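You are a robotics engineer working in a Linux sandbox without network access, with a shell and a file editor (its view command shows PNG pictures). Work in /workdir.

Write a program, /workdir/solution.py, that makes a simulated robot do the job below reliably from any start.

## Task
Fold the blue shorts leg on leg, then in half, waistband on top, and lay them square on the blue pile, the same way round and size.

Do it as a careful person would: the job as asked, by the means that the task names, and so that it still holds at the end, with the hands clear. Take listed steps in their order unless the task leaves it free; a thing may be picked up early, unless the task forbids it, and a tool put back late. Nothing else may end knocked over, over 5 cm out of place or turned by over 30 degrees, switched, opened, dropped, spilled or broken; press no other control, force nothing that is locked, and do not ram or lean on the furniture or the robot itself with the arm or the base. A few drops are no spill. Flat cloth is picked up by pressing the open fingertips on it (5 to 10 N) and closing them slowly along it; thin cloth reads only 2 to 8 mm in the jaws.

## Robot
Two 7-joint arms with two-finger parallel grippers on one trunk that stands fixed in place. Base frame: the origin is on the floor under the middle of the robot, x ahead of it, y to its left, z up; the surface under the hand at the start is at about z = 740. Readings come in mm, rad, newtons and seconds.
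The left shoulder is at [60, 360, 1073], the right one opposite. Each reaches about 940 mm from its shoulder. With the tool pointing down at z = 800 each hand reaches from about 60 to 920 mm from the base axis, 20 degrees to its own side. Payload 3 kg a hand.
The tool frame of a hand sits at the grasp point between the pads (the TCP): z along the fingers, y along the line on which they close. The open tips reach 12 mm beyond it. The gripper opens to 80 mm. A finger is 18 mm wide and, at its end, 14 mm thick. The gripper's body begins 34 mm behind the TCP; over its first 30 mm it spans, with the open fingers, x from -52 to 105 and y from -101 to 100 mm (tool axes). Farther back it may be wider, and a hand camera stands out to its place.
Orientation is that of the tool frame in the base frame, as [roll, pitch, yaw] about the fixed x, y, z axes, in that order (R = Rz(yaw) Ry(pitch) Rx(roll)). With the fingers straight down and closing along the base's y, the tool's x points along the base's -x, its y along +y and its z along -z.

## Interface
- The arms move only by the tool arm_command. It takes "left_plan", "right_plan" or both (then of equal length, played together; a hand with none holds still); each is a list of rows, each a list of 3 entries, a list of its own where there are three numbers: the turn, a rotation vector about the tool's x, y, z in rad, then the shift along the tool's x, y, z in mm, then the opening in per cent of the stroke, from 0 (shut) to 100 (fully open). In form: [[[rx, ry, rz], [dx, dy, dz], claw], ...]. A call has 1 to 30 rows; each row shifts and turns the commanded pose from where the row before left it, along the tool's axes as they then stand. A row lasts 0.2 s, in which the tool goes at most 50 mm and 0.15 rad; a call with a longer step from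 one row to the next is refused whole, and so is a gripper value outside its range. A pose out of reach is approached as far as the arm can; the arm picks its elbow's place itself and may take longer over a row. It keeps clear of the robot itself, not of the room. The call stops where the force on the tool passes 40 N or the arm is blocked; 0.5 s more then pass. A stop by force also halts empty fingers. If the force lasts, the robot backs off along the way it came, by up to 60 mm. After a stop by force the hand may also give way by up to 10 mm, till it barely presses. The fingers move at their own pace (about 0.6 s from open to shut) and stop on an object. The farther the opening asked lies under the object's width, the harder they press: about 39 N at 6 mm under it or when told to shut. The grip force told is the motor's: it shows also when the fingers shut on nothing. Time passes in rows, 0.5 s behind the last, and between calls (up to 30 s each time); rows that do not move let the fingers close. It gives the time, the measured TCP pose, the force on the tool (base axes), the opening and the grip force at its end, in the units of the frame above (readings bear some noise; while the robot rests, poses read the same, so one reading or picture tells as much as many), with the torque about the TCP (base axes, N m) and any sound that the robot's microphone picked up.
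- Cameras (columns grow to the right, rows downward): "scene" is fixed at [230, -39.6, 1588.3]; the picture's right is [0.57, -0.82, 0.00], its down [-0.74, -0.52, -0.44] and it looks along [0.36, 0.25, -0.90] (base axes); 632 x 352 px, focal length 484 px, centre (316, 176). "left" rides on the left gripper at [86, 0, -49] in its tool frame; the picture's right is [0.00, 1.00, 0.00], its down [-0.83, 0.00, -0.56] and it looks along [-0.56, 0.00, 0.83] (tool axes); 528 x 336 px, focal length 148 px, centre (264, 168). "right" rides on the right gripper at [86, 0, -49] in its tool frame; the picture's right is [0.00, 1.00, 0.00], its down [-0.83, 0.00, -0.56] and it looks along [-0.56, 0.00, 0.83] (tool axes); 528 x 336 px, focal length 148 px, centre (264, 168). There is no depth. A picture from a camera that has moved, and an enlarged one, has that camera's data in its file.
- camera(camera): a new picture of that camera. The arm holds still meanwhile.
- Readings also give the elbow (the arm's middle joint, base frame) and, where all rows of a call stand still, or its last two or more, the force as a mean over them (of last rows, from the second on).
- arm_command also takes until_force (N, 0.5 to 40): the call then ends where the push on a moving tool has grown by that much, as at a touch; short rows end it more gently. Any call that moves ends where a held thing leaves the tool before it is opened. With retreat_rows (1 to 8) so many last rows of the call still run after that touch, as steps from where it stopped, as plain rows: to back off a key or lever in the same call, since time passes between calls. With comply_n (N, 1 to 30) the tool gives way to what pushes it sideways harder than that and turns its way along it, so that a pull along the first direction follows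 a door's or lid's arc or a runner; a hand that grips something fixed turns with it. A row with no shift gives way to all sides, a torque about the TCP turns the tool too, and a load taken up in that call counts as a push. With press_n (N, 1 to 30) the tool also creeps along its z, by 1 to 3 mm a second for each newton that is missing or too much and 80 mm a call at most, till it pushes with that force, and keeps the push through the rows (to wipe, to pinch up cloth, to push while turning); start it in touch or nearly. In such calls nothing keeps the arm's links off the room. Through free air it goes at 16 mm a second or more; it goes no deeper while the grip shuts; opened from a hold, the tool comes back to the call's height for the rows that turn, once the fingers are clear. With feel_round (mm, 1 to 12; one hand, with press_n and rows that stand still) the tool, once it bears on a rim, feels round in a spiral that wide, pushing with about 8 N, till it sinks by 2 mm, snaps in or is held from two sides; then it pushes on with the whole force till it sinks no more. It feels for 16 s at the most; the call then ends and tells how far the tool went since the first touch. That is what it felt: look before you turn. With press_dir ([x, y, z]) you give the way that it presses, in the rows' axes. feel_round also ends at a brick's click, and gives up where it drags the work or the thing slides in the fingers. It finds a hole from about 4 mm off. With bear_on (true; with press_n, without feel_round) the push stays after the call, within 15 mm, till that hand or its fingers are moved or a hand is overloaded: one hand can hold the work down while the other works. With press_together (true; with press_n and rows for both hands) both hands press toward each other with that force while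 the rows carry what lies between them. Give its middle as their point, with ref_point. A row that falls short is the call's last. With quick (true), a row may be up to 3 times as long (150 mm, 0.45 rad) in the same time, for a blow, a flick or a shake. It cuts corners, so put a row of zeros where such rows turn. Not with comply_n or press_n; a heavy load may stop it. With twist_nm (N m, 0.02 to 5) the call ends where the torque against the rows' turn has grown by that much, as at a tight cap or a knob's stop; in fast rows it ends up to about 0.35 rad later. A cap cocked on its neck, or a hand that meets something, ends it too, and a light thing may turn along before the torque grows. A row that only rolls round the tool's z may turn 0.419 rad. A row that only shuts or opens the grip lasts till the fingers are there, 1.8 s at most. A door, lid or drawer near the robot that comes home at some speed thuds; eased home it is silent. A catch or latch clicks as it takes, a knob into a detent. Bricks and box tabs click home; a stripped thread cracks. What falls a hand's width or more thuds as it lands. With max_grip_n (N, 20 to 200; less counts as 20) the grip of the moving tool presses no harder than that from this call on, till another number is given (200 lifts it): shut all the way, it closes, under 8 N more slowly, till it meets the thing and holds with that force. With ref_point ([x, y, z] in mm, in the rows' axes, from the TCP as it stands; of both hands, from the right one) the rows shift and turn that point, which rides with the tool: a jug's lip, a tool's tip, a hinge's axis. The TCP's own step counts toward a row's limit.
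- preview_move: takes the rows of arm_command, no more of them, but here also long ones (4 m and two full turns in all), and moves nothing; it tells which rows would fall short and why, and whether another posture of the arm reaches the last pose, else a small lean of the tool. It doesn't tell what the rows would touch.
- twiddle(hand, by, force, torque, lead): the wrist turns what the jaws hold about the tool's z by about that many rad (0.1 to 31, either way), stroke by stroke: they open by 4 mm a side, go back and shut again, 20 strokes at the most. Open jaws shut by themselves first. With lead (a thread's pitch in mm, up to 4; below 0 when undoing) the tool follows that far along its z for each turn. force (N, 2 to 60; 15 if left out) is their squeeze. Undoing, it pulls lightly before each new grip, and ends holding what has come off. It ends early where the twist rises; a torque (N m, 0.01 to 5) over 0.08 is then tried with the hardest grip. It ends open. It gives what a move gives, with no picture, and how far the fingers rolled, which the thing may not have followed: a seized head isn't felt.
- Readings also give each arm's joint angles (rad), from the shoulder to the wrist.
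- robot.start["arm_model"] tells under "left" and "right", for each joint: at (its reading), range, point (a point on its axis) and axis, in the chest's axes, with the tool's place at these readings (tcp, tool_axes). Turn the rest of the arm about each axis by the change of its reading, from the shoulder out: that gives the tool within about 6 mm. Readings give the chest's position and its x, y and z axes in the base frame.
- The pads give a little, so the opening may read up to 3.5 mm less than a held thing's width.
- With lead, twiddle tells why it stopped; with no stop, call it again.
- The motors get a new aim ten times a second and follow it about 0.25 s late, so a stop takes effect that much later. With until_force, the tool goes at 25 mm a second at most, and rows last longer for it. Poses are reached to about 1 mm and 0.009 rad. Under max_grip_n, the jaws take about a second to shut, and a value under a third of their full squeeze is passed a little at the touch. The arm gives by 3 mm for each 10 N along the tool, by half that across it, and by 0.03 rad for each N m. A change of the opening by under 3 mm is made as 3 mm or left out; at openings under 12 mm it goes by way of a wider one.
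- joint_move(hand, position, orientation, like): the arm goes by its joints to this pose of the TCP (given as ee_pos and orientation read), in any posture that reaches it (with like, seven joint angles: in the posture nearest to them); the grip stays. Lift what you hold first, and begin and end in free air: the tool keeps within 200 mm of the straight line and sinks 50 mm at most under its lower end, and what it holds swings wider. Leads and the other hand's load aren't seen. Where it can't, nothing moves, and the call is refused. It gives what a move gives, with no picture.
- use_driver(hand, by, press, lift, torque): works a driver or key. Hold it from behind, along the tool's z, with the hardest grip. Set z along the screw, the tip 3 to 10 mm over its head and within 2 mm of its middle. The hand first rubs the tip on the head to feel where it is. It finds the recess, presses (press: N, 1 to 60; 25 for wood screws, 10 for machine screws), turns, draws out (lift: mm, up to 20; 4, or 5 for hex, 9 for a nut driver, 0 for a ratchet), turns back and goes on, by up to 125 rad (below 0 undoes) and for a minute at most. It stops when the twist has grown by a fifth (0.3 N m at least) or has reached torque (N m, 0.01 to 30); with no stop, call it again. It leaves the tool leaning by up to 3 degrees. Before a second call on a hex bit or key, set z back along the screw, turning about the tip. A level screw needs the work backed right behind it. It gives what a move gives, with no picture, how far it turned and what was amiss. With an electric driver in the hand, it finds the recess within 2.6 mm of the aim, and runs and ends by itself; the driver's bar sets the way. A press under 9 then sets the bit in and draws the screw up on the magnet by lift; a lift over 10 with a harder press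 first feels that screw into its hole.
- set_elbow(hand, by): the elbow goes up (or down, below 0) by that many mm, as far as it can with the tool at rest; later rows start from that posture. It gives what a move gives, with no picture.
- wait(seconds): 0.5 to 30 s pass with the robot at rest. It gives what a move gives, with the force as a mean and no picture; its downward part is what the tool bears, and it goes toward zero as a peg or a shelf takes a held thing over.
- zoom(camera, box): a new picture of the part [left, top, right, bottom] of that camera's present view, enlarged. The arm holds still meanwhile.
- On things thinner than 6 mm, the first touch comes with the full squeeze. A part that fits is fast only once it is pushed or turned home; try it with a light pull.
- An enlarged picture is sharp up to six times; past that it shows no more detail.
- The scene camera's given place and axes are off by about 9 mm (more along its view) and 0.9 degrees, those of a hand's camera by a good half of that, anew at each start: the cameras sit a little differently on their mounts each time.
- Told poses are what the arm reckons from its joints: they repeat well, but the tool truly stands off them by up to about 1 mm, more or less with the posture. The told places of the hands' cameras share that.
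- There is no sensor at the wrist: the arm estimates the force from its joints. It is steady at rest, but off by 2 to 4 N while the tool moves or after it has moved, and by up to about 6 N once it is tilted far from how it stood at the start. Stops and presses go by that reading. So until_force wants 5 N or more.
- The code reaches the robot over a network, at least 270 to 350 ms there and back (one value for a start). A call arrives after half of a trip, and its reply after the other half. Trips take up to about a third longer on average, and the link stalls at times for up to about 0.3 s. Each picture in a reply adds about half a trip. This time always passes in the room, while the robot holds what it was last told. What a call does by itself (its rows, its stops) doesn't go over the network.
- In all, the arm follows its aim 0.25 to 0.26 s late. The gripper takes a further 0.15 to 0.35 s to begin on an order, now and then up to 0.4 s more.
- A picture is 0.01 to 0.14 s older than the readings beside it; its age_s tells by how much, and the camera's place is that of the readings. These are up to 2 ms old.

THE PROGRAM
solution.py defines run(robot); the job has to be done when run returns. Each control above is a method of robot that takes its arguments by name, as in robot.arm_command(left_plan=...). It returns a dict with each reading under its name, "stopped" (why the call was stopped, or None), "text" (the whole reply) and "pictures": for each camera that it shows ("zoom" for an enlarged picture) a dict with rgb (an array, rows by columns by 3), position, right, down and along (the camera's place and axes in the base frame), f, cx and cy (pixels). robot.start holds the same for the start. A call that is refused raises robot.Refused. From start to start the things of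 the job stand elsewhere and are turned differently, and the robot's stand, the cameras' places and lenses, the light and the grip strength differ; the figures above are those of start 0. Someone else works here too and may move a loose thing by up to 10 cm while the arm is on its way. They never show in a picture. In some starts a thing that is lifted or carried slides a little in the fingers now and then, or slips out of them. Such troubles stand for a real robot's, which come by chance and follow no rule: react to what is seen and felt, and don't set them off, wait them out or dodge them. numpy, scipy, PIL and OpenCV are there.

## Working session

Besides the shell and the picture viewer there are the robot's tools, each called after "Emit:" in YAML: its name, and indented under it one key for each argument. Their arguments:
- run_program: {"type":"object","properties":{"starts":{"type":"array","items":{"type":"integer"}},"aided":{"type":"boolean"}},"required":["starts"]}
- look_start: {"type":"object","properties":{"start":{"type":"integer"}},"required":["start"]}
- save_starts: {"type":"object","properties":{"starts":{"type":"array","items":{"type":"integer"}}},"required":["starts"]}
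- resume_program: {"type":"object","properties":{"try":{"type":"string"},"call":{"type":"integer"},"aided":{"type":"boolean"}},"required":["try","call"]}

Start 0 reads:
clock: 0.0
left_ee_pos: [526.8, 308.1, 1060.1]
left_orientation: [-3.142, 0.0, -3.14]
left_wrist_force: [0.0, 0.0, 0.0]
left_ft_torque: [0.0, 0.0, 0.0]
left_grip_width: 79.9
left_grip_force: 0.1
left_joint angles: [0.037, -0.218, 0.072, 2.344, 0.019, 1.018, 0.098]
left_elbow: [71.1, 354.2, 1399.0]
right_ee_pos: [539.4, -149.9, 1027.4]
right_orientation: [-3.141, 0.0, -3.14]
right_wrist_force: [0.0, 0.0, 0.0]
right_ft_torque: [0.0, 0.0, 0.0]
right_grip_width: 79.9
right_grip_force: 0.1
right_joint angles: [0.323, -0.024, 0.091, 2.217, 0.002, 0.949, 0.41]
right_elbow: [128.2, -329.1, 1391.0]
chest position: [0.1, 0.0, 1072.9]
chest axes: [[1.0, 0.0004, 0.0], [-0.0004, 1.0, 0.0], [0.0, 0.0, 1.0]]
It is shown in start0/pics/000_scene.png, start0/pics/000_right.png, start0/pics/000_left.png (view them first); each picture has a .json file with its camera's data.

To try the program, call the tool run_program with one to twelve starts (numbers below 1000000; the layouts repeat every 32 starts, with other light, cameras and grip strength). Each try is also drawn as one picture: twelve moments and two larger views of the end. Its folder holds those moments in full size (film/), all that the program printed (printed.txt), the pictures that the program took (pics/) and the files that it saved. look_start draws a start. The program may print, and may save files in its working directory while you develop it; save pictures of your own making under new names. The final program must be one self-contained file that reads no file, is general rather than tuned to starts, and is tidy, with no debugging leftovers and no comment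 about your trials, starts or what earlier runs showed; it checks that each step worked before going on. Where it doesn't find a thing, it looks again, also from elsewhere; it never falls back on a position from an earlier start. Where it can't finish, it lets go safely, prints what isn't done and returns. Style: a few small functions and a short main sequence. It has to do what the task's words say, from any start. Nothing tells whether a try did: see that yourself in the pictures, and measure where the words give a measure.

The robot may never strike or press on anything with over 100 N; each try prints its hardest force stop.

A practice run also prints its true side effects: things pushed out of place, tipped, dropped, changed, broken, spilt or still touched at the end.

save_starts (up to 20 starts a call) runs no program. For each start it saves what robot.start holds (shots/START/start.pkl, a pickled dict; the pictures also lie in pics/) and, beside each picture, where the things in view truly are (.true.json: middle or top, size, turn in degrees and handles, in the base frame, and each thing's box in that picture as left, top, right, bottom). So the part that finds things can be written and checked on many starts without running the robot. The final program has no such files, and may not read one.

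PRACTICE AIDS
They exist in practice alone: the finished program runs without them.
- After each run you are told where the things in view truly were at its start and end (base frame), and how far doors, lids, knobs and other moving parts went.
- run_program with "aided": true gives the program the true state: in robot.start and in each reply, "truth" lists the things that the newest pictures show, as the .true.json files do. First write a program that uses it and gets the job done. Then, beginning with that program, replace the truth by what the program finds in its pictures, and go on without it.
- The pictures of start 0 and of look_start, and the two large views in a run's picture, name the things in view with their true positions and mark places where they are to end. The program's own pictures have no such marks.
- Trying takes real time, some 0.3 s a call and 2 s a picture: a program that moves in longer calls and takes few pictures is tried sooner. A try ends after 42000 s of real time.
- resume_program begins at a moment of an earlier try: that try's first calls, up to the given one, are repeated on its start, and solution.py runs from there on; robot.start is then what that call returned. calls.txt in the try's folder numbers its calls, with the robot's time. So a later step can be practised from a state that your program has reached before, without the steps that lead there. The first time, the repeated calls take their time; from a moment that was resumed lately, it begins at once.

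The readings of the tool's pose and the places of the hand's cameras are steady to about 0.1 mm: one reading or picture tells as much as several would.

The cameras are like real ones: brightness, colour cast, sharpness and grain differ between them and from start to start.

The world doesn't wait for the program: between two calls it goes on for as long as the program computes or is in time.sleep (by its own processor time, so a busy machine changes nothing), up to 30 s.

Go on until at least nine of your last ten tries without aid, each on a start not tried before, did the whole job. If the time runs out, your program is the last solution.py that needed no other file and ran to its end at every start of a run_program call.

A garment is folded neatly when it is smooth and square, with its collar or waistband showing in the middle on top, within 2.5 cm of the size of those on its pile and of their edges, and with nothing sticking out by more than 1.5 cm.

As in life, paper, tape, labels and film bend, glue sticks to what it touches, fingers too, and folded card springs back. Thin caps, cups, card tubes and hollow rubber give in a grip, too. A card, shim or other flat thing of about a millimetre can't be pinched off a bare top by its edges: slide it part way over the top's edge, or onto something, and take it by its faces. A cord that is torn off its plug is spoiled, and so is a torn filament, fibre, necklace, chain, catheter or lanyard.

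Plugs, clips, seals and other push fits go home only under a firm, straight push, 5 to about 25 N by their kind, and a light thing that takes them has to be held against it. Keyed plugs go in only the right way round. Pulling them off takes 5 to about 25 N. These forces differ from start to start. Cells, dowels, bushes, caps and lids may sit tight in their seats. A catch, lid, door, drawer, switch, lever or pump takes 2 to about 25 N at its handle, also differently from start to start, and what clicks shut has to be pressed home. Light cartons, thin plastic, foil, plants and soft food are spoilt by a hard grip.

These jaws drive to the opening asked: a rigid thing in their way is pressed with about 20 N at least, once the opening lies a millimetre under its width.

```bash
cd /workdir; ls -laR . | head -50; cat start0/pics/*.json; nproc; free -g; python3 -c "import sys,cv2,numpy,scipy;print(sys.version,cv2.__version__,numpy.__version__,scipy.__version__)"
```

```text
.:
total 16
drwxr-xr-x  4 agent agent 4096 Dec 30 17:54 .
drwxr-xr-x 22 root  root  4096 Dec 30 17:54 ..
drwxr-xr-x  2 agent agent 4096 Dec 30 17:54 pics
drwxr-xr-x  3 agent agent 4096 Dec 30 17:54 start0

./pics:
total 8
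drwxr-xr-x 2 agent agent 4096 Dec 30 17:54 .
drwxr-xr-x 4 agent agent 4096 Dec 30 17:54 ..

./start0:
total 12
drwxr-xr-x 3 agent agent 4096 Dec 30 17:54 .
drwxr-xr-x 4 agent agent 4096 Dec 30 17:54 ..
drwxr-xr-x 2 agent agent 4096 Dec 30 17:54 pics

./start0/pics:
total 700
drwxr-xr-x 2 agent agent   4096 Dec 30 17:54 .
drwxr-xr-x 3 agent agent   4096 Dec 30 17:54 ..
-rw-r--r-- 1 agent agent    194 Jan  1  1970 000_left.json
-rw-r--r-- 1 agent agent 180896 Jan  1  1970 000_left.png
-rw-r--r-- 1 agent agent    195 Jan  1  1970 000_right.json
-rw-r--r-- 1 agent agent 200995 Jan  1  1970 000_right.png
-rw-r--r-- 1 agent agent    194 Jan  1  1970 000_scene.json
-rw-r--r-- 1 agent agent 304111 Jan  1  1970 000_scene.png
{"position": [440.1, 308.4, 1110.1], "right": [-0.0004, 1.0, -0.0012], "down": [0.8276, 0.001, 0.5614], "along": [0.5614, -0.0008, -0.8276], "f": 148.0, "cx": 264.0, "cy": 168.0, "age_s": 0.036}{"position": [452.7, -149.4, 1078.2], "right": [-0.0002, 1.0, -0.0012], "down": [0.8272, 0.0008, 0.5619], "along": [0.5619, -0.0009, -0.8272], "f": 148.0, "cx": 264.0, "cy": 168.0, "age_s": 0.03}{"position": [230.0, -39.6, 1588.3], "right": [0.5741, -0.8188, 0.0], "down": [-0.7357, -0.5158, -0.439], "along": [0.3594, 0.252, -0.8985], "f": 483.6, "cx": 316.0, "cy": 176.0, "age_s": 0.047}2
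               total        used        free      shared  buff/cache   available
Mem:               3           0           3           0           0           3
Swap:              0           0           0
3.13.15 (main, Aug  5 2026, 12:25:43) [GCC 15.3.0] 4.12.0 2.3.5 1.16.1
```

View /workdir/start0/pics/000_scene.png

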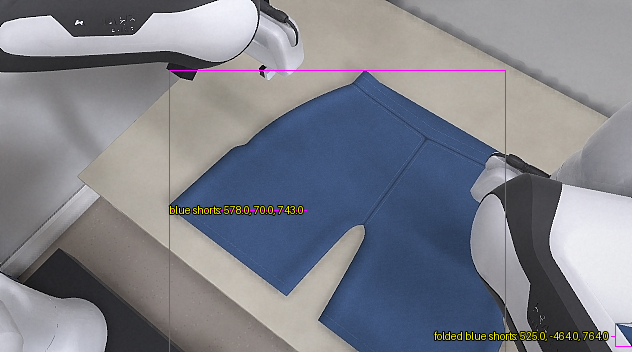

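View /workdir/start0/pics/000_right.png

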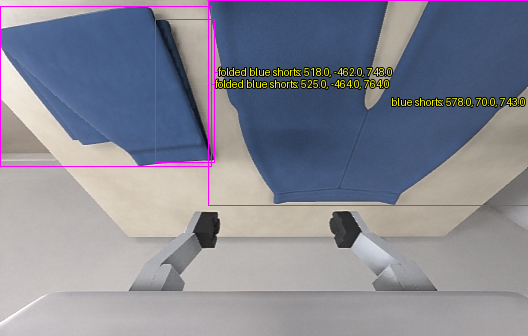

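View /workdir/start0/pics/000_left.png

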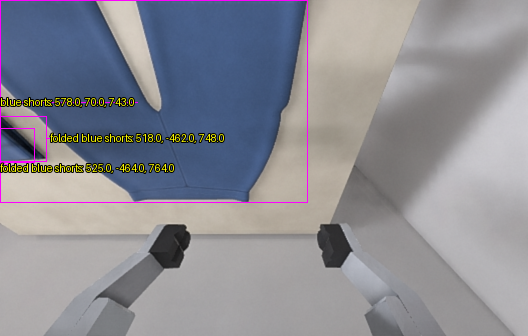

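Emit:
save_starts:
  starts: [0,1,2,3,4,5,6,7,8,9,10,11,12,13,14,15]

```text
shots/0: start.pkl, pics/000_scene.true.json, pics/000_right.true.json, pics/000_left.true.json
shots/1: start.pkl, pics/000_scene.true.json, pics/000_right.true.json, pics/000_left.true.json
shots/2: start.pkl, pics/000_scene.true.json, pics/000_right.true.json, pics/000_left.true.json
shots/3: start.pkl, pics/000_scene.true.json, pics/000_right.true.json, pics/000_left.true.json
shots/4: start.pkl, pics/000_scene.true.json, pics/000_right.true.json, pics/000_left.true.json
shots/5: start.pkl, pics/000_scene.true.json, pics/000_right.true.json, pics/000_left.true.json
shots/6: start.pkl, pics/000_scene.true.json, pics/000_right.true.json, pics/000_left.true.json
shots/7: start.pkl, pics/000_scene.true.json, pics/000_right.true.json, pics/000_left.true.json
shots/8: start.pkl, pics/000_scene.true.json, pics/000_right.true.json, pics/000_left.true.json
shots/9: start.pkl, pics/000_scene.true.json, pics/000_right.true.json, pics/000_left.true.json
shots/10: start.pkl, pics/000_scene.true.json, pics/000_right.true.json, pics/000_left.true.json
shots/11: start.pkl, pics/000_scene.true.json, pics/000_right.true.json, pics/000_left.true.json
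shots/12: start.pkl, pics/000_scene.true.json, pics/000_right.true.json, pics/000_left.true.json
shots/13: start.pkl, pics/000_scene.true.json, pics/000_right.true.json, pics/000_left.true.json
shots/14: start.pkl, pics/000_scene.true.json, pics/000_right.true.json, pics/000_left.true.json
shots/15: start.pkl, pics/000_scene.true.json, pics/000_right.true.json, pics/000_left.true.json
```

Emit:
look_start:
  start: 1

```text
clock: 0.0
left_ee_pos: [467.5, 320.4, 1011.6]
left_orientation: [3.142, 0.0, 3.141]
left_wrist_force: [0.0, 0.0, 0.0]
left_ft_torque: [0.0, 0.0, 0.0]
left_grip_width: 80.2
left_grip_force: 0.1
left_joint angles: [0.01, -0.34, 0.087, 2.597, 0.037, 0.885, 0.07]
left_elbow: [32.1, 353.0, 1397.7]
right_ee_pos: [594.0, -127.9, 1021.8]
right_orientation: [-3.141, 0.0, -3.141]
right_wrist_force: [0.0, 0.0, 0.0]
right_ft_torque: [0.0, 0.0, 0.0]
right_grip_width: 80.2
right_grip_force: 0.0
right_joint angles: [0.309, 0.152, 0.105, 2.009, -0.019, 0.983, 0.424]
right_elbow: [179.9, -313.0, 1373.0]
chest position: [0.1, -0.1, 1073.1]
chest axes: [[1.0, 0.0004, 0.0], [-0.0004, 1.0, 0.0], [0.0, 0.0, 1.0]]
pictures: runs/002_start1/pics/000_scene.png, runs/002_start1/pics/000_right.png, runs/002_start1/pics/000_left.png
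```

Emit:
save_starts:
  starts: [16,17,18,19,20,21,22,23,24,25,26,27,28,29,30,31]

```text
shots/16: start.pkl, pics/000_scene.true.json, pics/000_right.true.json, pics/000_left.true.json
shots/17: start.pkl, pics/000_scene.true.json, pics/000_right.true.json, pics/000_left.true.json
shots/18: start.pkl, pics/000_scene.true.json, pics/000_right.true.json, pics/000_left.true.json
shots/19: start.pkl, pics/000_scene.true.json, pics/000_right.true.json, pics/000_left.true.json
shots/20: start.pkl, pics/000_scene.true.json, pics/000_right.true.json, pics/000_left.true.json
shots/21: start.pkl, pics/000_scene.true.json, pics/000_right.true.json, pics/000_left.true.json
shots/22: start.pkl, pics/000_scene.true.json, pics/000_right.true.json, pics/000_left.true.json
shots/23: start.pkl, pics/000_scene.true.json, pics/000_right.true.json, pics/000_left.true.json
shots/24: start.pkl, pics/000_scene.true.json, pics/000_right.true.json, pics/000_left.true.json
shots/25: start.pkl, pics/000_scene.true.json, pics/000_right.true.json, pics/000_left.true.json
shots/26: start.pkl, pics/000_scene.true.json, pics/000_right.true.json, pics/000_left.true.json
shots/27: start.pkl, pics/000_scene.true.json, pics/000_right.true.json, pics/000_left.true.json
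shots/28: start.pkl, pics/000_scene.true.json, pics/000_right.true.json, pics/000_left.true.json
shots/29: start.pkl, pics/000_scene.true.json, pics/000_right.true.json, pics/000_left.true.json
shots/30: start.pkl, pics/000_scene.true.json, pics/000_right.true.json, pics/000_left.true.json
shots/31: start.pkl, pics/000_scene.true.json, pics/000_right.true.json, pics/000_left.true.json
```

```bash
cd /workdir; ls shots/0 shots/0/pics; cat shots/0/pics/*.true.json; python3 -c "
import pickle
s=pickle.load(open('shots/0/start.pkl','rb'))
for k,v in s.items():
    if k=='pictures':
        for c,p in v.items(): print(c,{a:(b if a!='rgb' else b.shape) for a,b in p.items()})
    else: print(k,':',v)
"
```

```text
shots/0:
pics
start.pkl

shots/0/pics:
000_left.json
000_left.png
000_left.true.json
000_right.json
000_right.png
000_right.true.json
000_scene.json
000_scene.png
000_scene.true.json
{"time_s": 0.0, "things": [{"name": "blue shorts", "centre": [578.0, 70.0, 743.0], "corners": [[340.0, 387.0, 746.0], [340.0, -247.0, 746.0], [820.0, -128.0, 747.0], [819.0, 265.0, 751.0]], "top_z": 758.0, "own_corners": [[340.0, 387.0, 746.0], [340.0, -247.0, 746.0], [820.0, -128.0, 747.0], [819.0, 265.0, 751.0]], "lies_open": 1.0, "neck": [820.0, 70.0, 742.0], "box": [0, 0, 307, 202]}, {"name": "folded blue shorts", "centre": [525.0, -464.0, 764.0], "size": [317.0, 278.0, 16.0], "yaw": -83.0, "tilt": 0, "foot_top_z": [756.0, 772.0], "box": [0, 128, 34, 162]}, {"name": "folded blue shorts", "centre": [518.0, -462.0, 748.0], "size": [317.0, 278.0, 16.0], "yaw": -86.0, "tilt": 0, "foot_top_z": [737.0, 758.0], "box": [0, 116, 46, 161]}]}{"time_s": 0.0, "things": [{"name": "blue shorts", "centre": [578.0, 70.0, 743.0], "corners": [[340.0, 387.0, 746.0], [340.0, -247.0, 746.0], [820.0, -128.0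, 747.0], [819.0, 265.0, 751.0]], "top_z": 758.0, "own_corners": [[340.0, 387.0, 746.0], [340.0, -247.0, 746.0], [820.0, -128.0, 747.0], [819.0, 265.0, 751.0]], "lies_open": 1.0, "neck": [820.0, 70.0, 742.0], "box": [208, 0, 528, 205]}, {"name": "folded blue shorts", "centre": [525.0, -464.0, 764.0], "size": [317.0, 278.0, 16.0], "yaw": -83.0, "tilt": 0, "foot_top_z": [756.0, 772.0], "box": [0, 6, 211, 166]}, {"name": "folded blue shorts", "centre": [518.0, -462.0, 748.0], "size": [317.0, 278.0, 16.0], "yaw": -86.0, "tilt": 0, "foot_top_z": [737.0, 758.0], "box": [155, 19, 214, 162]}]}{"time_s": 0.0, "things": [{"name": "blue shorts", "centre": [578.0, 70.0, 743.0], "corners": [[340.0, 387.0, 746.0], [340.0, -247.0, 746.0], [820.0, -128.0, 747.0], [819.0, 265.0, 751.0]], "top_z": 758.0, "own_corners": [[340.0, 387.0, 746.0], [340.0, -247.0, 746.0], [820.0, -128.0, 747.0], [819.0, 265.0, 751.0]], "lies_open": 1.0, "neck": [820.0, 70.0, 742.0], "box": [169, 70, 505, 352]}, {"name": "folded blue shorts", "centre": [525.0, -464.0, 764.0], "size": [317.0, 278.0, 16.0], "yaw": -83.0, "tilt": 0, "foot_top_z": [756.0, 772.0], "box": [615, 323, 632, 346]}, {"name": "folded blue shorts", "centre": [518.0, -462.0, 748.0], "size": [317.0, 278.0, 16.0], "yaw": -86.0, "tilt": 0, "foot_top_z": [737.0, 758.0]}]}stopped : None
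text : clock: 0.0
left_ee_pos: [526.8, 308.1, 1060.1]
left_orientation: [-3.142, 0.0, -3.14]
left_wrist_force: [0.0, 0.0, 0.0]
left_ft_torque: [0.0, 0.0, 0.0]
left_grip_width: 79.9
left_grip_force: 0.1
left_joint angles: [0.037, -0.218, 0.072, 2.344, 0.019, 1.018, 0.098]
left_elbow: [71.1, 354.2, 1399.0]
right_ee_pos: [539.4, -149.9, 1027.4]
right_orientation: [-3.141, 0.0, -3.14]
right_wrist_force: [0.0, 0.0, 0.0]
right_ft_torque: [0.0, 0.0, 0.0]
right_grip_width: 79.9
right_grip_force: 0.1
right_joint angles: [0.323, -0.024, 0.091, 2.217, 0.002, 0.949, 0.41]
right_elbow: [128.2, -329.1, 1391.0]
chest position: [0.1, 0.0, 1072.9]
chest axes: [[1.0, 0.0004, 0.0], [-0.0004, 1.0, 0.0], [0.0, 0.0, 1.0]]
clock : 0.0
left_ee_pos : [526.8, 308.1, 1060.1]
left_orientation : [-3.142, 0.0, -3.14]
left_wrist_force : [0.0, 0.0, 0.0]
left_ft_torque : [0.0, 0.0, 0.0]
left_grip_width : 79.9
left_grip_force : 0.1
left_joint angles : [0.037, -0.218, 0.072, 2.344, 0.019, 1.018, 0.098]
left_elbow : [71.1, 354.2, 1399.0]
right_ee_pos : [539.4, -149.9, 1027.4]
right_orientation : [-3.141, 0.0, -3.14]
right_wrist_force : [0.0, 0.0, 0.0]
right_ft_torque : [0.0, 0.0, 0.0]
right_grip_width : 79.9
right_grip_force : 0.1
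right_joint angles : [0.323, -0.024, 0.091, 2.217, 0.002, 0.949, 0.41]
right_elbow : [128.2, -329.1, 1391.0]
chest position : [0.1, 0.0, 1072.9]
chest axes : [[1.0, 0.0004, 0.0], [-0.0004, 1.0, 0.0], [0.0, 0.0, 1.0]]
scene {'position': array([ 230. ,  -39.6, 1588.3]), 'right': array([ 0.5741, -0.8188,  0.    ]), 'down': array([-0.7357, -0.5158, -0.439 ]), 'along': array([ 0.3594,  0.252 , -0.8985]), 'f': 483.6, 'cx': 316.0, 'cy': 176.0, 'age_s': 0.047, 'rgb': (352, 632, 3)}
right {'position': array([ 452.7, -149.4, 1078.2]), 'right': array([-2.0e-04,  1.0e+00, -1.2e-03]), 'down': array([8.272e-01, 8.000e-04, 5.619e-01]), 'along': array([ 0.5619, -0.0009, -0.8272]), 'f': 148.0, 'cx': 264.0, 'cy': 168.0, 'age_s': 0.03, 'rgb': (336, 528, 3)}
left {'position': array([ 440.1,  308.4, 1110.1]), 'right': array([-4.0e-04,  1.0e+00, -1.2e-03]), 'down': array([0.8276, 0.001 , 0.5614]), 'along': array([ 5.614e-01, -8.000e-04, -8.276e-01]), 'f': 148.0, 'cx': 264.0, 'cy': 168.0, 'age_s': 0.036, 'rgb': (336, 528, 3)}
arm_model : {'left': {'at': [0.037, -0.21886, 0.07103, 2.34363, 0.0185, 1.01718, 0.09739], 'range': [[-2.86234, 2.86234], [-1.72788, 1.72788], [-2.86234, 2.86234], [0.10472, 3.03687], [-2.86234, 2.86234], [-0.57596, 3.12414], [-3.64774, 2.07694]], 'point': [[60.0, 360.0, 0.0], [60.0, 360.0, 0.0], [-8.6, 362.5, 308.5], [71.5, 353.7, 326.3], [439.5, 316.5, 194.3], [439.5, 316.5, 194.3], [527.0, 308.0, 87.2]], 'axis': [[0.0, 0.0, -1.0], [0.0369, 0.9993, 0.0], [0.217, -0.008, -0.9761], [0.1061, 0.9942, 0.0154], [-0.8462, 0.0821, 0.5264], [0.0964, 0.9953, -0.0004], [0.0008, 0.0003, 1.0]], 'slides': [False, False, False, False, False, False, False], 'tcp': [527.0, 308.0, -12.8], 'tool_axes': [[-1.0, -0.001, 0.0008], [-0.001, 1.0, -0.0003], [-0.0008, -0.0003, -1.0]]}, 'right': {'at':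 [0.32254, -0.02409, 0.08988, 2.2157, 0.00262, 0.94963, 0.40998], 'range': [[-2.86234, 2.86234], [-1.72788, 1.72788], [-2.86234, 2.86234], [0.10472, 3.03687], [-2.86234, 2.86234], [-0.57596, 3.12414], [-3.64774, 2.07694]], 'point': [[60.0, -360.0, 0.0], [60.0, -360.0, 0.0], [52.8, -362.4, 315.9], [128.4, -329.3, 317.9], [458.6, -185.3, 161.5], [458.6, -185.3, 161.5], [539.3, -150.1, 54.5]], 'axis': [[0.0, 0.0, 1.0], [-0.3169, 0.9485, 0.0], [-0.0228, -0.0076, 0.9997], [-0.4008, 0.9162, -0.0022], [0.7456, 0.3248, -0.5819], [-0.3994, 0.9168, 0.0], [0.0001, 0.0, -1.0]], 'slides': [False, False, False, False, False, False, False], 'tcp': [539.3, -150.1, -45.5], 'tool_axes': [[-1.0, -0.0009, -0.0001], [-0.0009, 1.0, 0.0], [0.0001, 0.0, -1.0]]}}
```

```bash
cd /workdir; mkdir -p dev; cat > dev/summ.py <<'E'
import json,pickle,glob,numpy as np,cv2
for s in range(32):
    seen={}
    for c in ['scene','left','right']:
        for t in json.load(open(f'shots/{s}/pics/000_{c}.true.json'))['things']:
            seen[(t['name'],tuple(t['centre']))]=t
    st=pickle.load(open(f'shots/{s}/start.pkl','rb'))
    print(s, 'L',st['left_ee_pos'],'R',st['right_ee_pos'],'cam',st['pictures']['scene']['position'],st['chest position'])
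    for k,t in seen.items():
        print('    ',t['name'],t['centre'],t.get('corners',''),t.get('size',''),t.get('yaw',''),t.get('foot_top_z',''))
for g in range(4):
    rows=[]
    for s in range(g*8,g*8+8):
        st=pickle.load(open(f'shots/{s}/start.pkl','rb'))
        ims=[cv2.resize(st['pictures'][c]['rgb'],(316,190),interpolation=cv2.INTER_AREA) for c in ['scene','left','right']]
        im=np.hstack(ims).copy(); cv2.putText(im,str(s),(5,20),0,0.7,(255,0,0),2)
        rows.append(im)
    im=np.hstack([np.vstack(rows[:4]),np.vstack(rows[4:])])
    cv2.imwrite(f'dev/m{g}.png',im[:,:,::-1])
E
python3 dev/summ.py
```

```text
0 L [526.8, 308.1, 1060.1] R [539.4, -149.9, 1027.4] cam [ 230.   -39.6 1588.3] [0.1, 0.0, 1072.9]
     blue shorts [578.0, 70.0, 743.0] [[340.0, 387.0, 746.0], [340.0, -247.0, 746.0], [820.0, -128.0, 747.0], [819.0, 265.0, 751.0]]   
     folded blue shorts [525.0, -464.0, 764.0]  [317.0, 278.0, 16.0] -83.0 [756.0, 772.0]
     folded blue shorts [518.0, -462.0, 748.0]  [317.0, 278.0, 16.0] -86.0 [737.0, 758.0]
1 L [467.5, 320.4, 1011.6] R [594.0, -127.9, 1021.8] cam [ 347.6  -40.6 1612. ] [0.1, -0.1, 1073.1]
     blue shorts [581.0, 129.0, 743.0] [[345.0, 448.0, 746.0], [341.0, -186.0, 746.0], [821.0, -71.0, 747.0], [823.0, 322.0, 751.0]]   
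     folded blue shorts [628.0, -415.0, 764.0]  [317.0, 278.0, 16.0] -90.0 [756.0, 772.0]
     folded blue shorts [619.0, -416.0, 748.0]  [317.0, 278.0, 16.0] -93.0 [737.0, 758.0]
2 L [599.4, 309.5, 1061.4] R [603.3, -127.6, 1008.2] cam [ 299.2  160.5 1642.9] [-0.1, 0.0, 1072.9]
     blue shorts [533.0, 110.0, 743.0] [[282.0, -196.0, 746.0], [766.0, -98.0, 747.0], [782.0, 294.0, 751.0], [309.0, 437.0, 746.0]]   
     folded blue shorts [496.0, -472.0, 764.0]  [317.0, 278.0, 16.0] -97.0 [756.0, 772.0]
     folded blue shorts [490.0, -464.0, 748.0]  [317.0, 278.0, 16.0] -100.0 [737.0, 758.0]
3 L [518.2, 354.3, 1013.8] R [556.7, -220.5, 1057.7] cam [ 203.2  207.2 1635.3] [-0.0, 0.2, 1073.1]
     blue shorts [578.0, 70.0, 743.0] [[340.0, 387.0, 746.0], [340.0, -247.0, 746.0], [820.0, -128.0, 747.0], [819.0, 265.0, 751.0]]   
     folded blue shorts [664.0, -464.0, 764.0]  [317.0, 278.0, 16.0] -114.0 [756.0, 772.0]
     folded blue shorts [672.0, -449.0, 748.0]  [317.0, 278.0, 16.0] -116.0 [737.0, 758.0]
4 L [542.4, 287.7, 1036.2] R [547.8, -121.8, 1055.7] cam [ 291.7  109.5 1599.6] [-0.2, -0.0, 1072.9]
     blue shorts [578.0, 70.0, 743.0] [[340.0, 387.0, 746.0], [340.0, -247.0, 746.0], [820.0, -128.0, 747.0], [819.0, 265.0, 751.0]]   
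     folded blue shorts [509.0, -457.0, 764.0]  [317.0, 278.0, 16.0] -77.0 [756.0, 772.0]
     folded blue shorts [503.0, -452.0, 748.0]  [317.0, 278.0, 16.0] -80.0 [737.0, 758.0]
5 L [578.7, 287.8, 1061.8] R [570.7, -205.4, 1003.7] cam [ 220.5  -32.3 1625.1] [0.1, -0.1, 1073.2]
     blue shorts [578.0, 70.0, 743.0] [[340.0, 387.0, 746.0], [340.0, -247.0, 746.0], [820.0, -128.0, 747.0], [819.0, 265.0, 751.0]]   
     folded blue shorts [552.0, -482.0, 764.0]  [317.0, 278.0, 16.0] -85.0 [756.0, 772.0]
     folded blue shorts [545.0, -481.0, 748.0]  [317.0, 278.0, 16.0] -87.0 [737.0, 758.0]
6 L [446.5, 408.2, 1069.7] R [628.0, -118.8, 1065.1] cam [ 588.1  212.7 1687.3] [0.1, -0.1, 1073.0]
     blue shorts [528.0, 170.0, 743.0] [[290.0, 487.0, 746.0], [290.0, -147.0, 746.0], [770.0, -28.0, 747.0], [769.0, 365.0, 751.0]]   
     folded blue shorts [443.0, -354.0, 764.0]  [317.0, 278.0, 16.0] -89.0 [756.0, 772.0]
     folded blue shorts [435.0, -357.0, 748.0]  [317.0, 278.0, 16.0] -91.0 [737.0, 758.0]
7 L [526.9, 290.1, 1073.4] R [543.0, -121.7, 991.9] cam [ 212.   -32.3 1570.3] [0.2, -0.0, 1072.9]
     blue shorts [578.0, 70.0, 743.0] [[340.0, 387.0, 746.0], [340.0, -247.0, 746.0], [820.0, -128.0, 747.0], [819.0, 265.0, 751.0]]   
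     folded blue shorts [625.0, -482.0, 764.0]  [317.0, 278.0, 16.0] -77.0 [756.0, 772.0]
     folded blue shorts [619.0, -476.0, 748.0]  [317.0, 278.0, 16.0] -79.0 [737.0, 758.0]
8 L [534.1, 287.5, 1062.1] R [589.6, -150.6, 1046.5] cam [ 581.6  110.6 1636. ] [-0.0, -0.0, 1073.0]
     blue shorts [532.0, 130.0, 743.0] [[268.0, 425.0, 746.0], [323.0, -207.0, 746.0], [790.0, -47.0, 747.0], [755.0, 345.0, 751.0]]   
     folded blue shorts [461.0, -464.0, 764.0]  [317.0, 278.0, 16.0] -87.0 [756.0, 772.0]
     folded blue shorts [453.0, -465.0, 748.0]  [317.0, 278.0, 16.0] -90.0 [737.0, 758.0]
9 L [477.2, 343.9, 1039.7] R [499.0, -122.9, 1079.5] cam [ 176.5  236.2 1604.4] [0.2, -0.0, 1073.0]
     blue shorts [505.0, 187.0, 743.0] [[257.0, -122.0, 746.0], [740.0, -19.0, 747.0], [752.0, 373.0, 751.0], [278.0, 512.0, 747.0]]   
     folded blue shorts [523.0, -397.0, 764.0]  [317.0, 278.0, 16.0] -85.0 [756.0, 772.0]
     folded blue shorts [516.0, -396.0, 748.0]  [317.0, 278.0, 16.0] -87.0 [737.0, 758.0]
10 L [436.6, 305.6, 1062.9] R [571.2, -119.5, 1052.6] cam [ 179.6  -56.2 1586. ] [-0.1, 0.0, 1073.0]
     blue shorts [563.0, 101.0, 743.0] [[322.0, 416.0, 746.0], [329.0, -218.0, 746.0], [807.0, -94.0, 747.0], [802.0, 298.0, 751.0]]   
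     folded blue shorts [506.0, -449.0, 764.0]  [317.0, 278.0, 16.0] -101.0 [756.0, 772.0]
     folded blue shorts [503.0, -439.0, 748.0]  [317.0, 278.0, 16.0] -103.0 [737.0, 758.0]
11 L [440.8, 284.0, 1050.7] R [588.7, -212.3, 1039.9] cam [ 292.2  205.4 1621. ] [-0.0, -0.1, 1072.9]
     blue shorts [578.0, 70.0, 743.0] [[340.0, 387.0, 746.0], [340.0, -247.0, 746.0], [820.0, -128.0, 747.0], [819.0, 265.0, 751.0]]   
     folded blue shorts [509.0, -479.0, 764.0]  [317.0, 278.0, 16.0] -94.0 [756.0, 772.0]
     folded blue shorts [501.0, -475.0, 748.0]  [317.0, 278.0, 16.0] -97.0 [737.0, 758.0]
12 L [607.3, 315.7, 984.1] R [635.4, -177.6, 1048.2] cam [ 530.3   41.8 1681.9] [-0.1, -0.1, 1073.0]
     blue shorts [569.0, 109.0, 743.0] [[333.0, 428.0, 746.0], [329.0, -206.0, 746.0], [809.0, -91.0, 747.0], [811.0, 302.0, 751.0]]   
     folded blue shorts [508.0, -492.0, 764.0]  [317.0, 278.0, 16.0] -98.0 [756.0, 772.0]
     folded blue shorts [503.0, -484.0, 748.0]  [317.0, 278.0, 16.0] -101.0 [737.0, 758.0]
13 L [503.7, 304.7, 1058.2] R [646.1, -228.3, 1051.2] cam [ 692.1   52.1 1664.6] [0.1, 0.0, 1073.0]
     blue shorts [568.0, 123.0, 743.0] [[312.0, 426.0, 746.0], [349.0, -207.0, 746.0], [821.0, -61.0, 747.0], [797.0, 331.0, 751.0]]   
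     folded blue shorts [603.0, -499.0, 764.0]  [317.0, 278.0, 16.0] -81.0 [756.0, 772.0]
     folded blue shorts [597.0, -496.0, 748.0]  [317.0, 278.0, 16.0] -83.0 [737.0, 758.0]
14 L [545.7, 313.9, 1077.0] R [523.2, -172.9, 1039.5] cam [ 247.7 -118.5 1604.5] [-0.1, 0.0, 1072.9]
     blue shorts [568.0, 120.0, 743.0] [[301.0, 413.0, 746.0], [361.0, -218.0, 746.0], [827.0, -54.0, 747.0], [790.0, 336.0, 751.0]]   
     folded blue shorts [635.0, -478.0, 764.0]  [317.0, 278.0, 16.0] -110.0 [756.0, 772.0]
     folded blue shorts [640.0, -465.0, 748.0]  [317.0, 278.0, 16.0] -112.0 [737.0, 758.0]
15 L [438.9, 314.8, 1028.0] R [485.1, -8.0, 1062.1] cam [ 541.6  107.6 1565.9] [-0.1, -0.0, 1073.0]
     blue shorts [578.0, 170.0, 743.0] [[340.0, 487.0, 746.0], [340.0, -147.0, 746.0], [820.0, -28.0, 747.0], [819.0, 365.0, 751.0]]   
16 L [417.2, 344.4, 1027.3] R [545.4, -96.7, 1076.6] cam [ 709.7  184.6 1592.8] [-0.0, 0.0, 1073.1]
     blue shorts [559.0, 220.0, 743.0] [[300.0, -79.0, 747.0], [786.0, 6.0, 747.0], [813.0, 397.0, 751.0], [344.0, 553.0, 746.0]]   
     folded blue shorts [522.0, -339.0, 764.0]  [317.0, 278.0, 16.0] -88.0 [756.0, 772.0]
     folded blue shorts [514.0, -340.0, 748.0]  [317.0, 278.0, 16.0] -90.0 [737.0, 758.0]
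17 L [457.7, 303.3, 994.2] R [548.0, -154.5, 1014.2] cam [ 525.1   67.8 1616.6] [-0.0, 0.2, 1073.1]
     blue shorts [556.0, 107.0, 743.0] [[314.0, 421.0, 746.0], [323.0, -213.0, 746.0], [800.0, -88.0, 747.0], [794.0, 305.0, 751.0]]   
     folded blue shorts [638.0, -506.0, 764.0]  [317.0, 278.0, 16.0] -86.0 [756.0, 772.0]
     folded blue shorts [631.0, -506.0, 748.0]  [317.0, 278.0, 16.0] -88.0 [737.0, 758.0]
18 L [543.4, 324.8, 995.4] R [537.6, -103.6, 1031.7] cam [ 203.   177.6 1561.1] [0.2, -0.0, 1072.9]
     blue shorts [578.0, 70.0, 743.0] [[340.0, 387.0, 746.0], [340.0, -247.0, 746.0], [820.0, -128.0, 747.0], [819.0, 265.0, 751.0]]   
     folded blue shorts [524.0, -467.0, 764.0]  [317.0, 278.0, 16.0] -71.0 [756.0, 772.0]
     folded blue shorts [512.0, -458.0, 748.0]  [317.0, 278.0, 16.0] -74.0 [737.0, 758.0]
19 L [514.7, 406.8, 1066.1] R [481.4, -62.3, 987.2] cam [ 635.4  112.1 1618.4] [-0.2, -0.1, 1072.9]
     blue shorts [625.0, 177.0, 743.0] [[351.0, 463.0, 746.0], [427.0, -166.0, 746.0], [889.0, 9.0, 747.0], [841.0, 399.0, 751.0]]   
20 L [425.3, 399.9, 1007.1] R [483.1, -43.4, 1041.5] cam [ 392.4  110.8 1603.6] [-0.0, -0.2, 1072.9]
     blue shorts [572.0, 222.0, 743.0] [[337.0, 542.0, 746.0], [331.0, -92.0, 746.0], [811.0, 21.0, 747.0], [815.0, 414.0, 751.0]]   
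     folded blue shorts [478.0, -407.0, 764.0]  [317.0, 278.0, 16.0] -86.0 [756.0, 772.0]
21 L [495.0, 422.0, 1070.0] R [483.8, -44.7, 1032.2] cam [ 209.8  209.4 1607.7] [0.0, 0.1, 1072.8]
     blue shorts [570.0, 161.0, 743.0] [[316.0, -143.0, 746.0], [800.0, -50.0, 747.0], [821.0, 343.0, 751.0], [350.0, 491.0, 746.0]]   
     folded blue shorts [546.0, -412.0, 764.0]  [317.0, 278.0, 16.0] -105.0 [756.0, 772.0]
22 L [475.5, 224.0, 1064.7] R [554.9, -181.7, 1063.5] cam [ 192.3  -76.2 1566.9] [-0.0, -0.0, 1073.0]
     blue shorts [578.0, 70.0, 743.0] [[340.0, 387.0, 746.0], [340.0, -247.0, 746.0], [820.0, -128.0, 747.0], [819.0, 265.0, 751.0]]   
     folded blue shorts [616.0, -512.0, 764.0]  [317.0, 278.0, 16.0] -86.0 [756.0, 772.0]
     folded blue shorts [608.0, -511.0, 748.0]  [317.0, 278.0, 16.0] -89.0 [737.0, 758.0]
23 L [468.7, 212.7, 1038.6] R [578.2, -168.7, 1070.0] cam [ 210.9   96.1 1581. ] [-0.2, 0.2, 1073.2]
     blue shorts [550.0, 116.0, 743.0] [[288.0, -181.0, 746.0], [775.0, -100.0, 747.0], [805.0, 291.0, 751.0], [338.0, 451.0, 746.0]]   
     folded blue shorts [577.0, -479.0, 764.0]  [317.0, 278.0, 16.0] -84.0 [756.0, 772.0]
     folded blue shorts [570.0, -478.0, 748.0]  [317.0, 278.0, 16.0] -87.0 [737.0, 758.0]
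24 L [603.7, 329.9, 973.4] R [683.2, -146.6, 1035.7] cam [ 712.6  -88.5 1622.8] [-0.1, 0.1, 1073.0]
     blue shorts [578.0, 70.0, 743.0] [[340.0, 387.0, 746.0], [340.0, -247.0, 746.0], [820.0, -128.0, 747.0], [819.0, 265.0, 751.0]]   
     folded blue shorts [525.0, -444.0, 764.0]  [317.0, 278.0, 16.0] -100.0 [756.0, 772.0]
     folded blue shorts [521.0, -435.0, 748.0]  [317.0, 278.0, 16.0] -102.0 [737.0, 758.0]
25 L [478.1, 304.1, 1003.2] R [643.6, -124.4, 993.7] cam [ 592.1   50.5 1622.1] [-0.1, -0.1, 1072.9]
     blue shorts [620.0, 112.0, 743.0] [[381.0, 428.0, 747.0], [383.0, -206.0, 747.0], [862.0, -85.0, 747.0], [860.0, 307.0, 751.0]]   
     folded blue shorts [603.0, -481.0, 764.0]  [317.0, 278.0, 16.0] -84.0 [756.0, 772.0]
     folded blue shorts [596.0, -480.0, 748.0]  [317.0, 278.0, 16.0] -86.0 [737.0, 758.0]
26 L [538.2, 243.7, 1060.3] R [575.8, -134.7, 1077.1] cam [ 388.4   76.6 1627.6] [-0.0, -0.0, 1072.8]
     blue shorts [551.0, 101.0, 743.0] [[316.0, 421.0, 747.0], [310.0, -213.0, 746.0], [790.0, -99.0, 747.0], [794.0, 293.0, 751.0]]   
     folded blue shorts [646.0, -454.0, 764.0]  [317.0, 278.0, 16.0] -93.0 [756.0, 772.0]
27 L [512.1, 327.4, 1081.6] R [532.3, -115.5, 1075.3] cam [ 362.7   83.1 1631.9] [0.1, -0.0, 1073.1]
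     blue shorts [578.0, 70.0, 743.0] [[340.0, 387.0, 746.0], [340.0, -247.0, 746.0], [820.0, -128.0, 747.0], [819.0, 265.0, 751.0]]   
     folded blue shorts [527.0, -431.0, 764.0]  [317.0, 278.0, 16.0] -90.0 [756.0, 772.0]
     folded blue shorts [519.0, -432.0, 748.0]  [317.0, 278.0, 16.0] -93.0 [737.0, 758.0]
28 L [477.2, 316.7, 973.0] R [656.2, -170.2, 1072.1] cam [ 329.1  160.1 1663.4] [-0.2, -0.1, 1072.9]
     blue shorts [578.0, 70.0, 743.0] [[340.0, 387.0, 746.0], [340.0, -247.0, 746.0], [820.0, -128.0, 747.0], [819.0, 265.0, 751.0]]   
     folded blue shorts [661.0, -451.0, 764.0]  [317.0, 278.0, 16.0] -93.0 [756.0, 772.0]
     folded blue shorts [652.0, -447.0, 748.0]  [317.0, 278.0, 16.0] -96.0 [737.0, 758.0]
29 L [624.8, 294.2, 973.0] R [586.6, -116.7, 1047.6] cam [ 615.4   69.4 1607.2] [0.0, 0.1, 1073.0]
     blue shorts [578.0, 70.0, 743.0] [[340.0, 387.0, 746.0], [340.0, -247.0, 746.0], [820.0, -128.0, 747.0], [819.0, 265.0, 751.0]]   
     folded blue shorts [587.0, -466.0, 764.0]  [317.0, 278.0, 16.0] -77.0 [756.0, 772.0]
     folded blue shorts [581.0, -460.0, 748.0]  [317.0, 278.0, 16.0] -79.0 [737.0, 758.0]
30 L [375.5, 393.8, 1030.4] R [482.4, -50.1, 990.8] cam [ 446.   138.3 1604.2] [-0.1, -0.0, 1073.1]
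     blue shorts [528.0, 170.0, 743.0] [[290.0, 487.0, 746.0], [290.0, -147.0, 746.0], [770.0, -28.0, 747.0], [769.0, 365.0, 751.0]]   
     folded blue shorts [534.0, -373.0, 764.0]  [317.0, 278.0, 16.0] -109.0 [756.0, 772.0]
     folded blue shorts [537.0, -360.0, 748.0]  [317.0, 278.0, 16.0] -111.0 [737.0, 758.0]
31 L [497.0, 485.1, 981.0] R [483.3, -44.0, 993.9] cam [ 676.6  229.9 1590.7] [-0.0, 0.2, 1073.0]
     blue shorts [556.0, 213.0, 743.0] [[297.0, 513.0, 746.0], [341.0, -120.0, 746.0], [811.0, 32.0, 747.0], [783.0, 424.0, 751.0]]   
     folded blue shorts [612.0, -397.0, 764.0]  [317.0, 278.0, 16.0] -89.0 [756.0, 772.0]
     folded blue shorts [604.0, -400.0, 748.0]  [317.0, 278.0, 16.0] -92.0 [737.0, 758.0]
```

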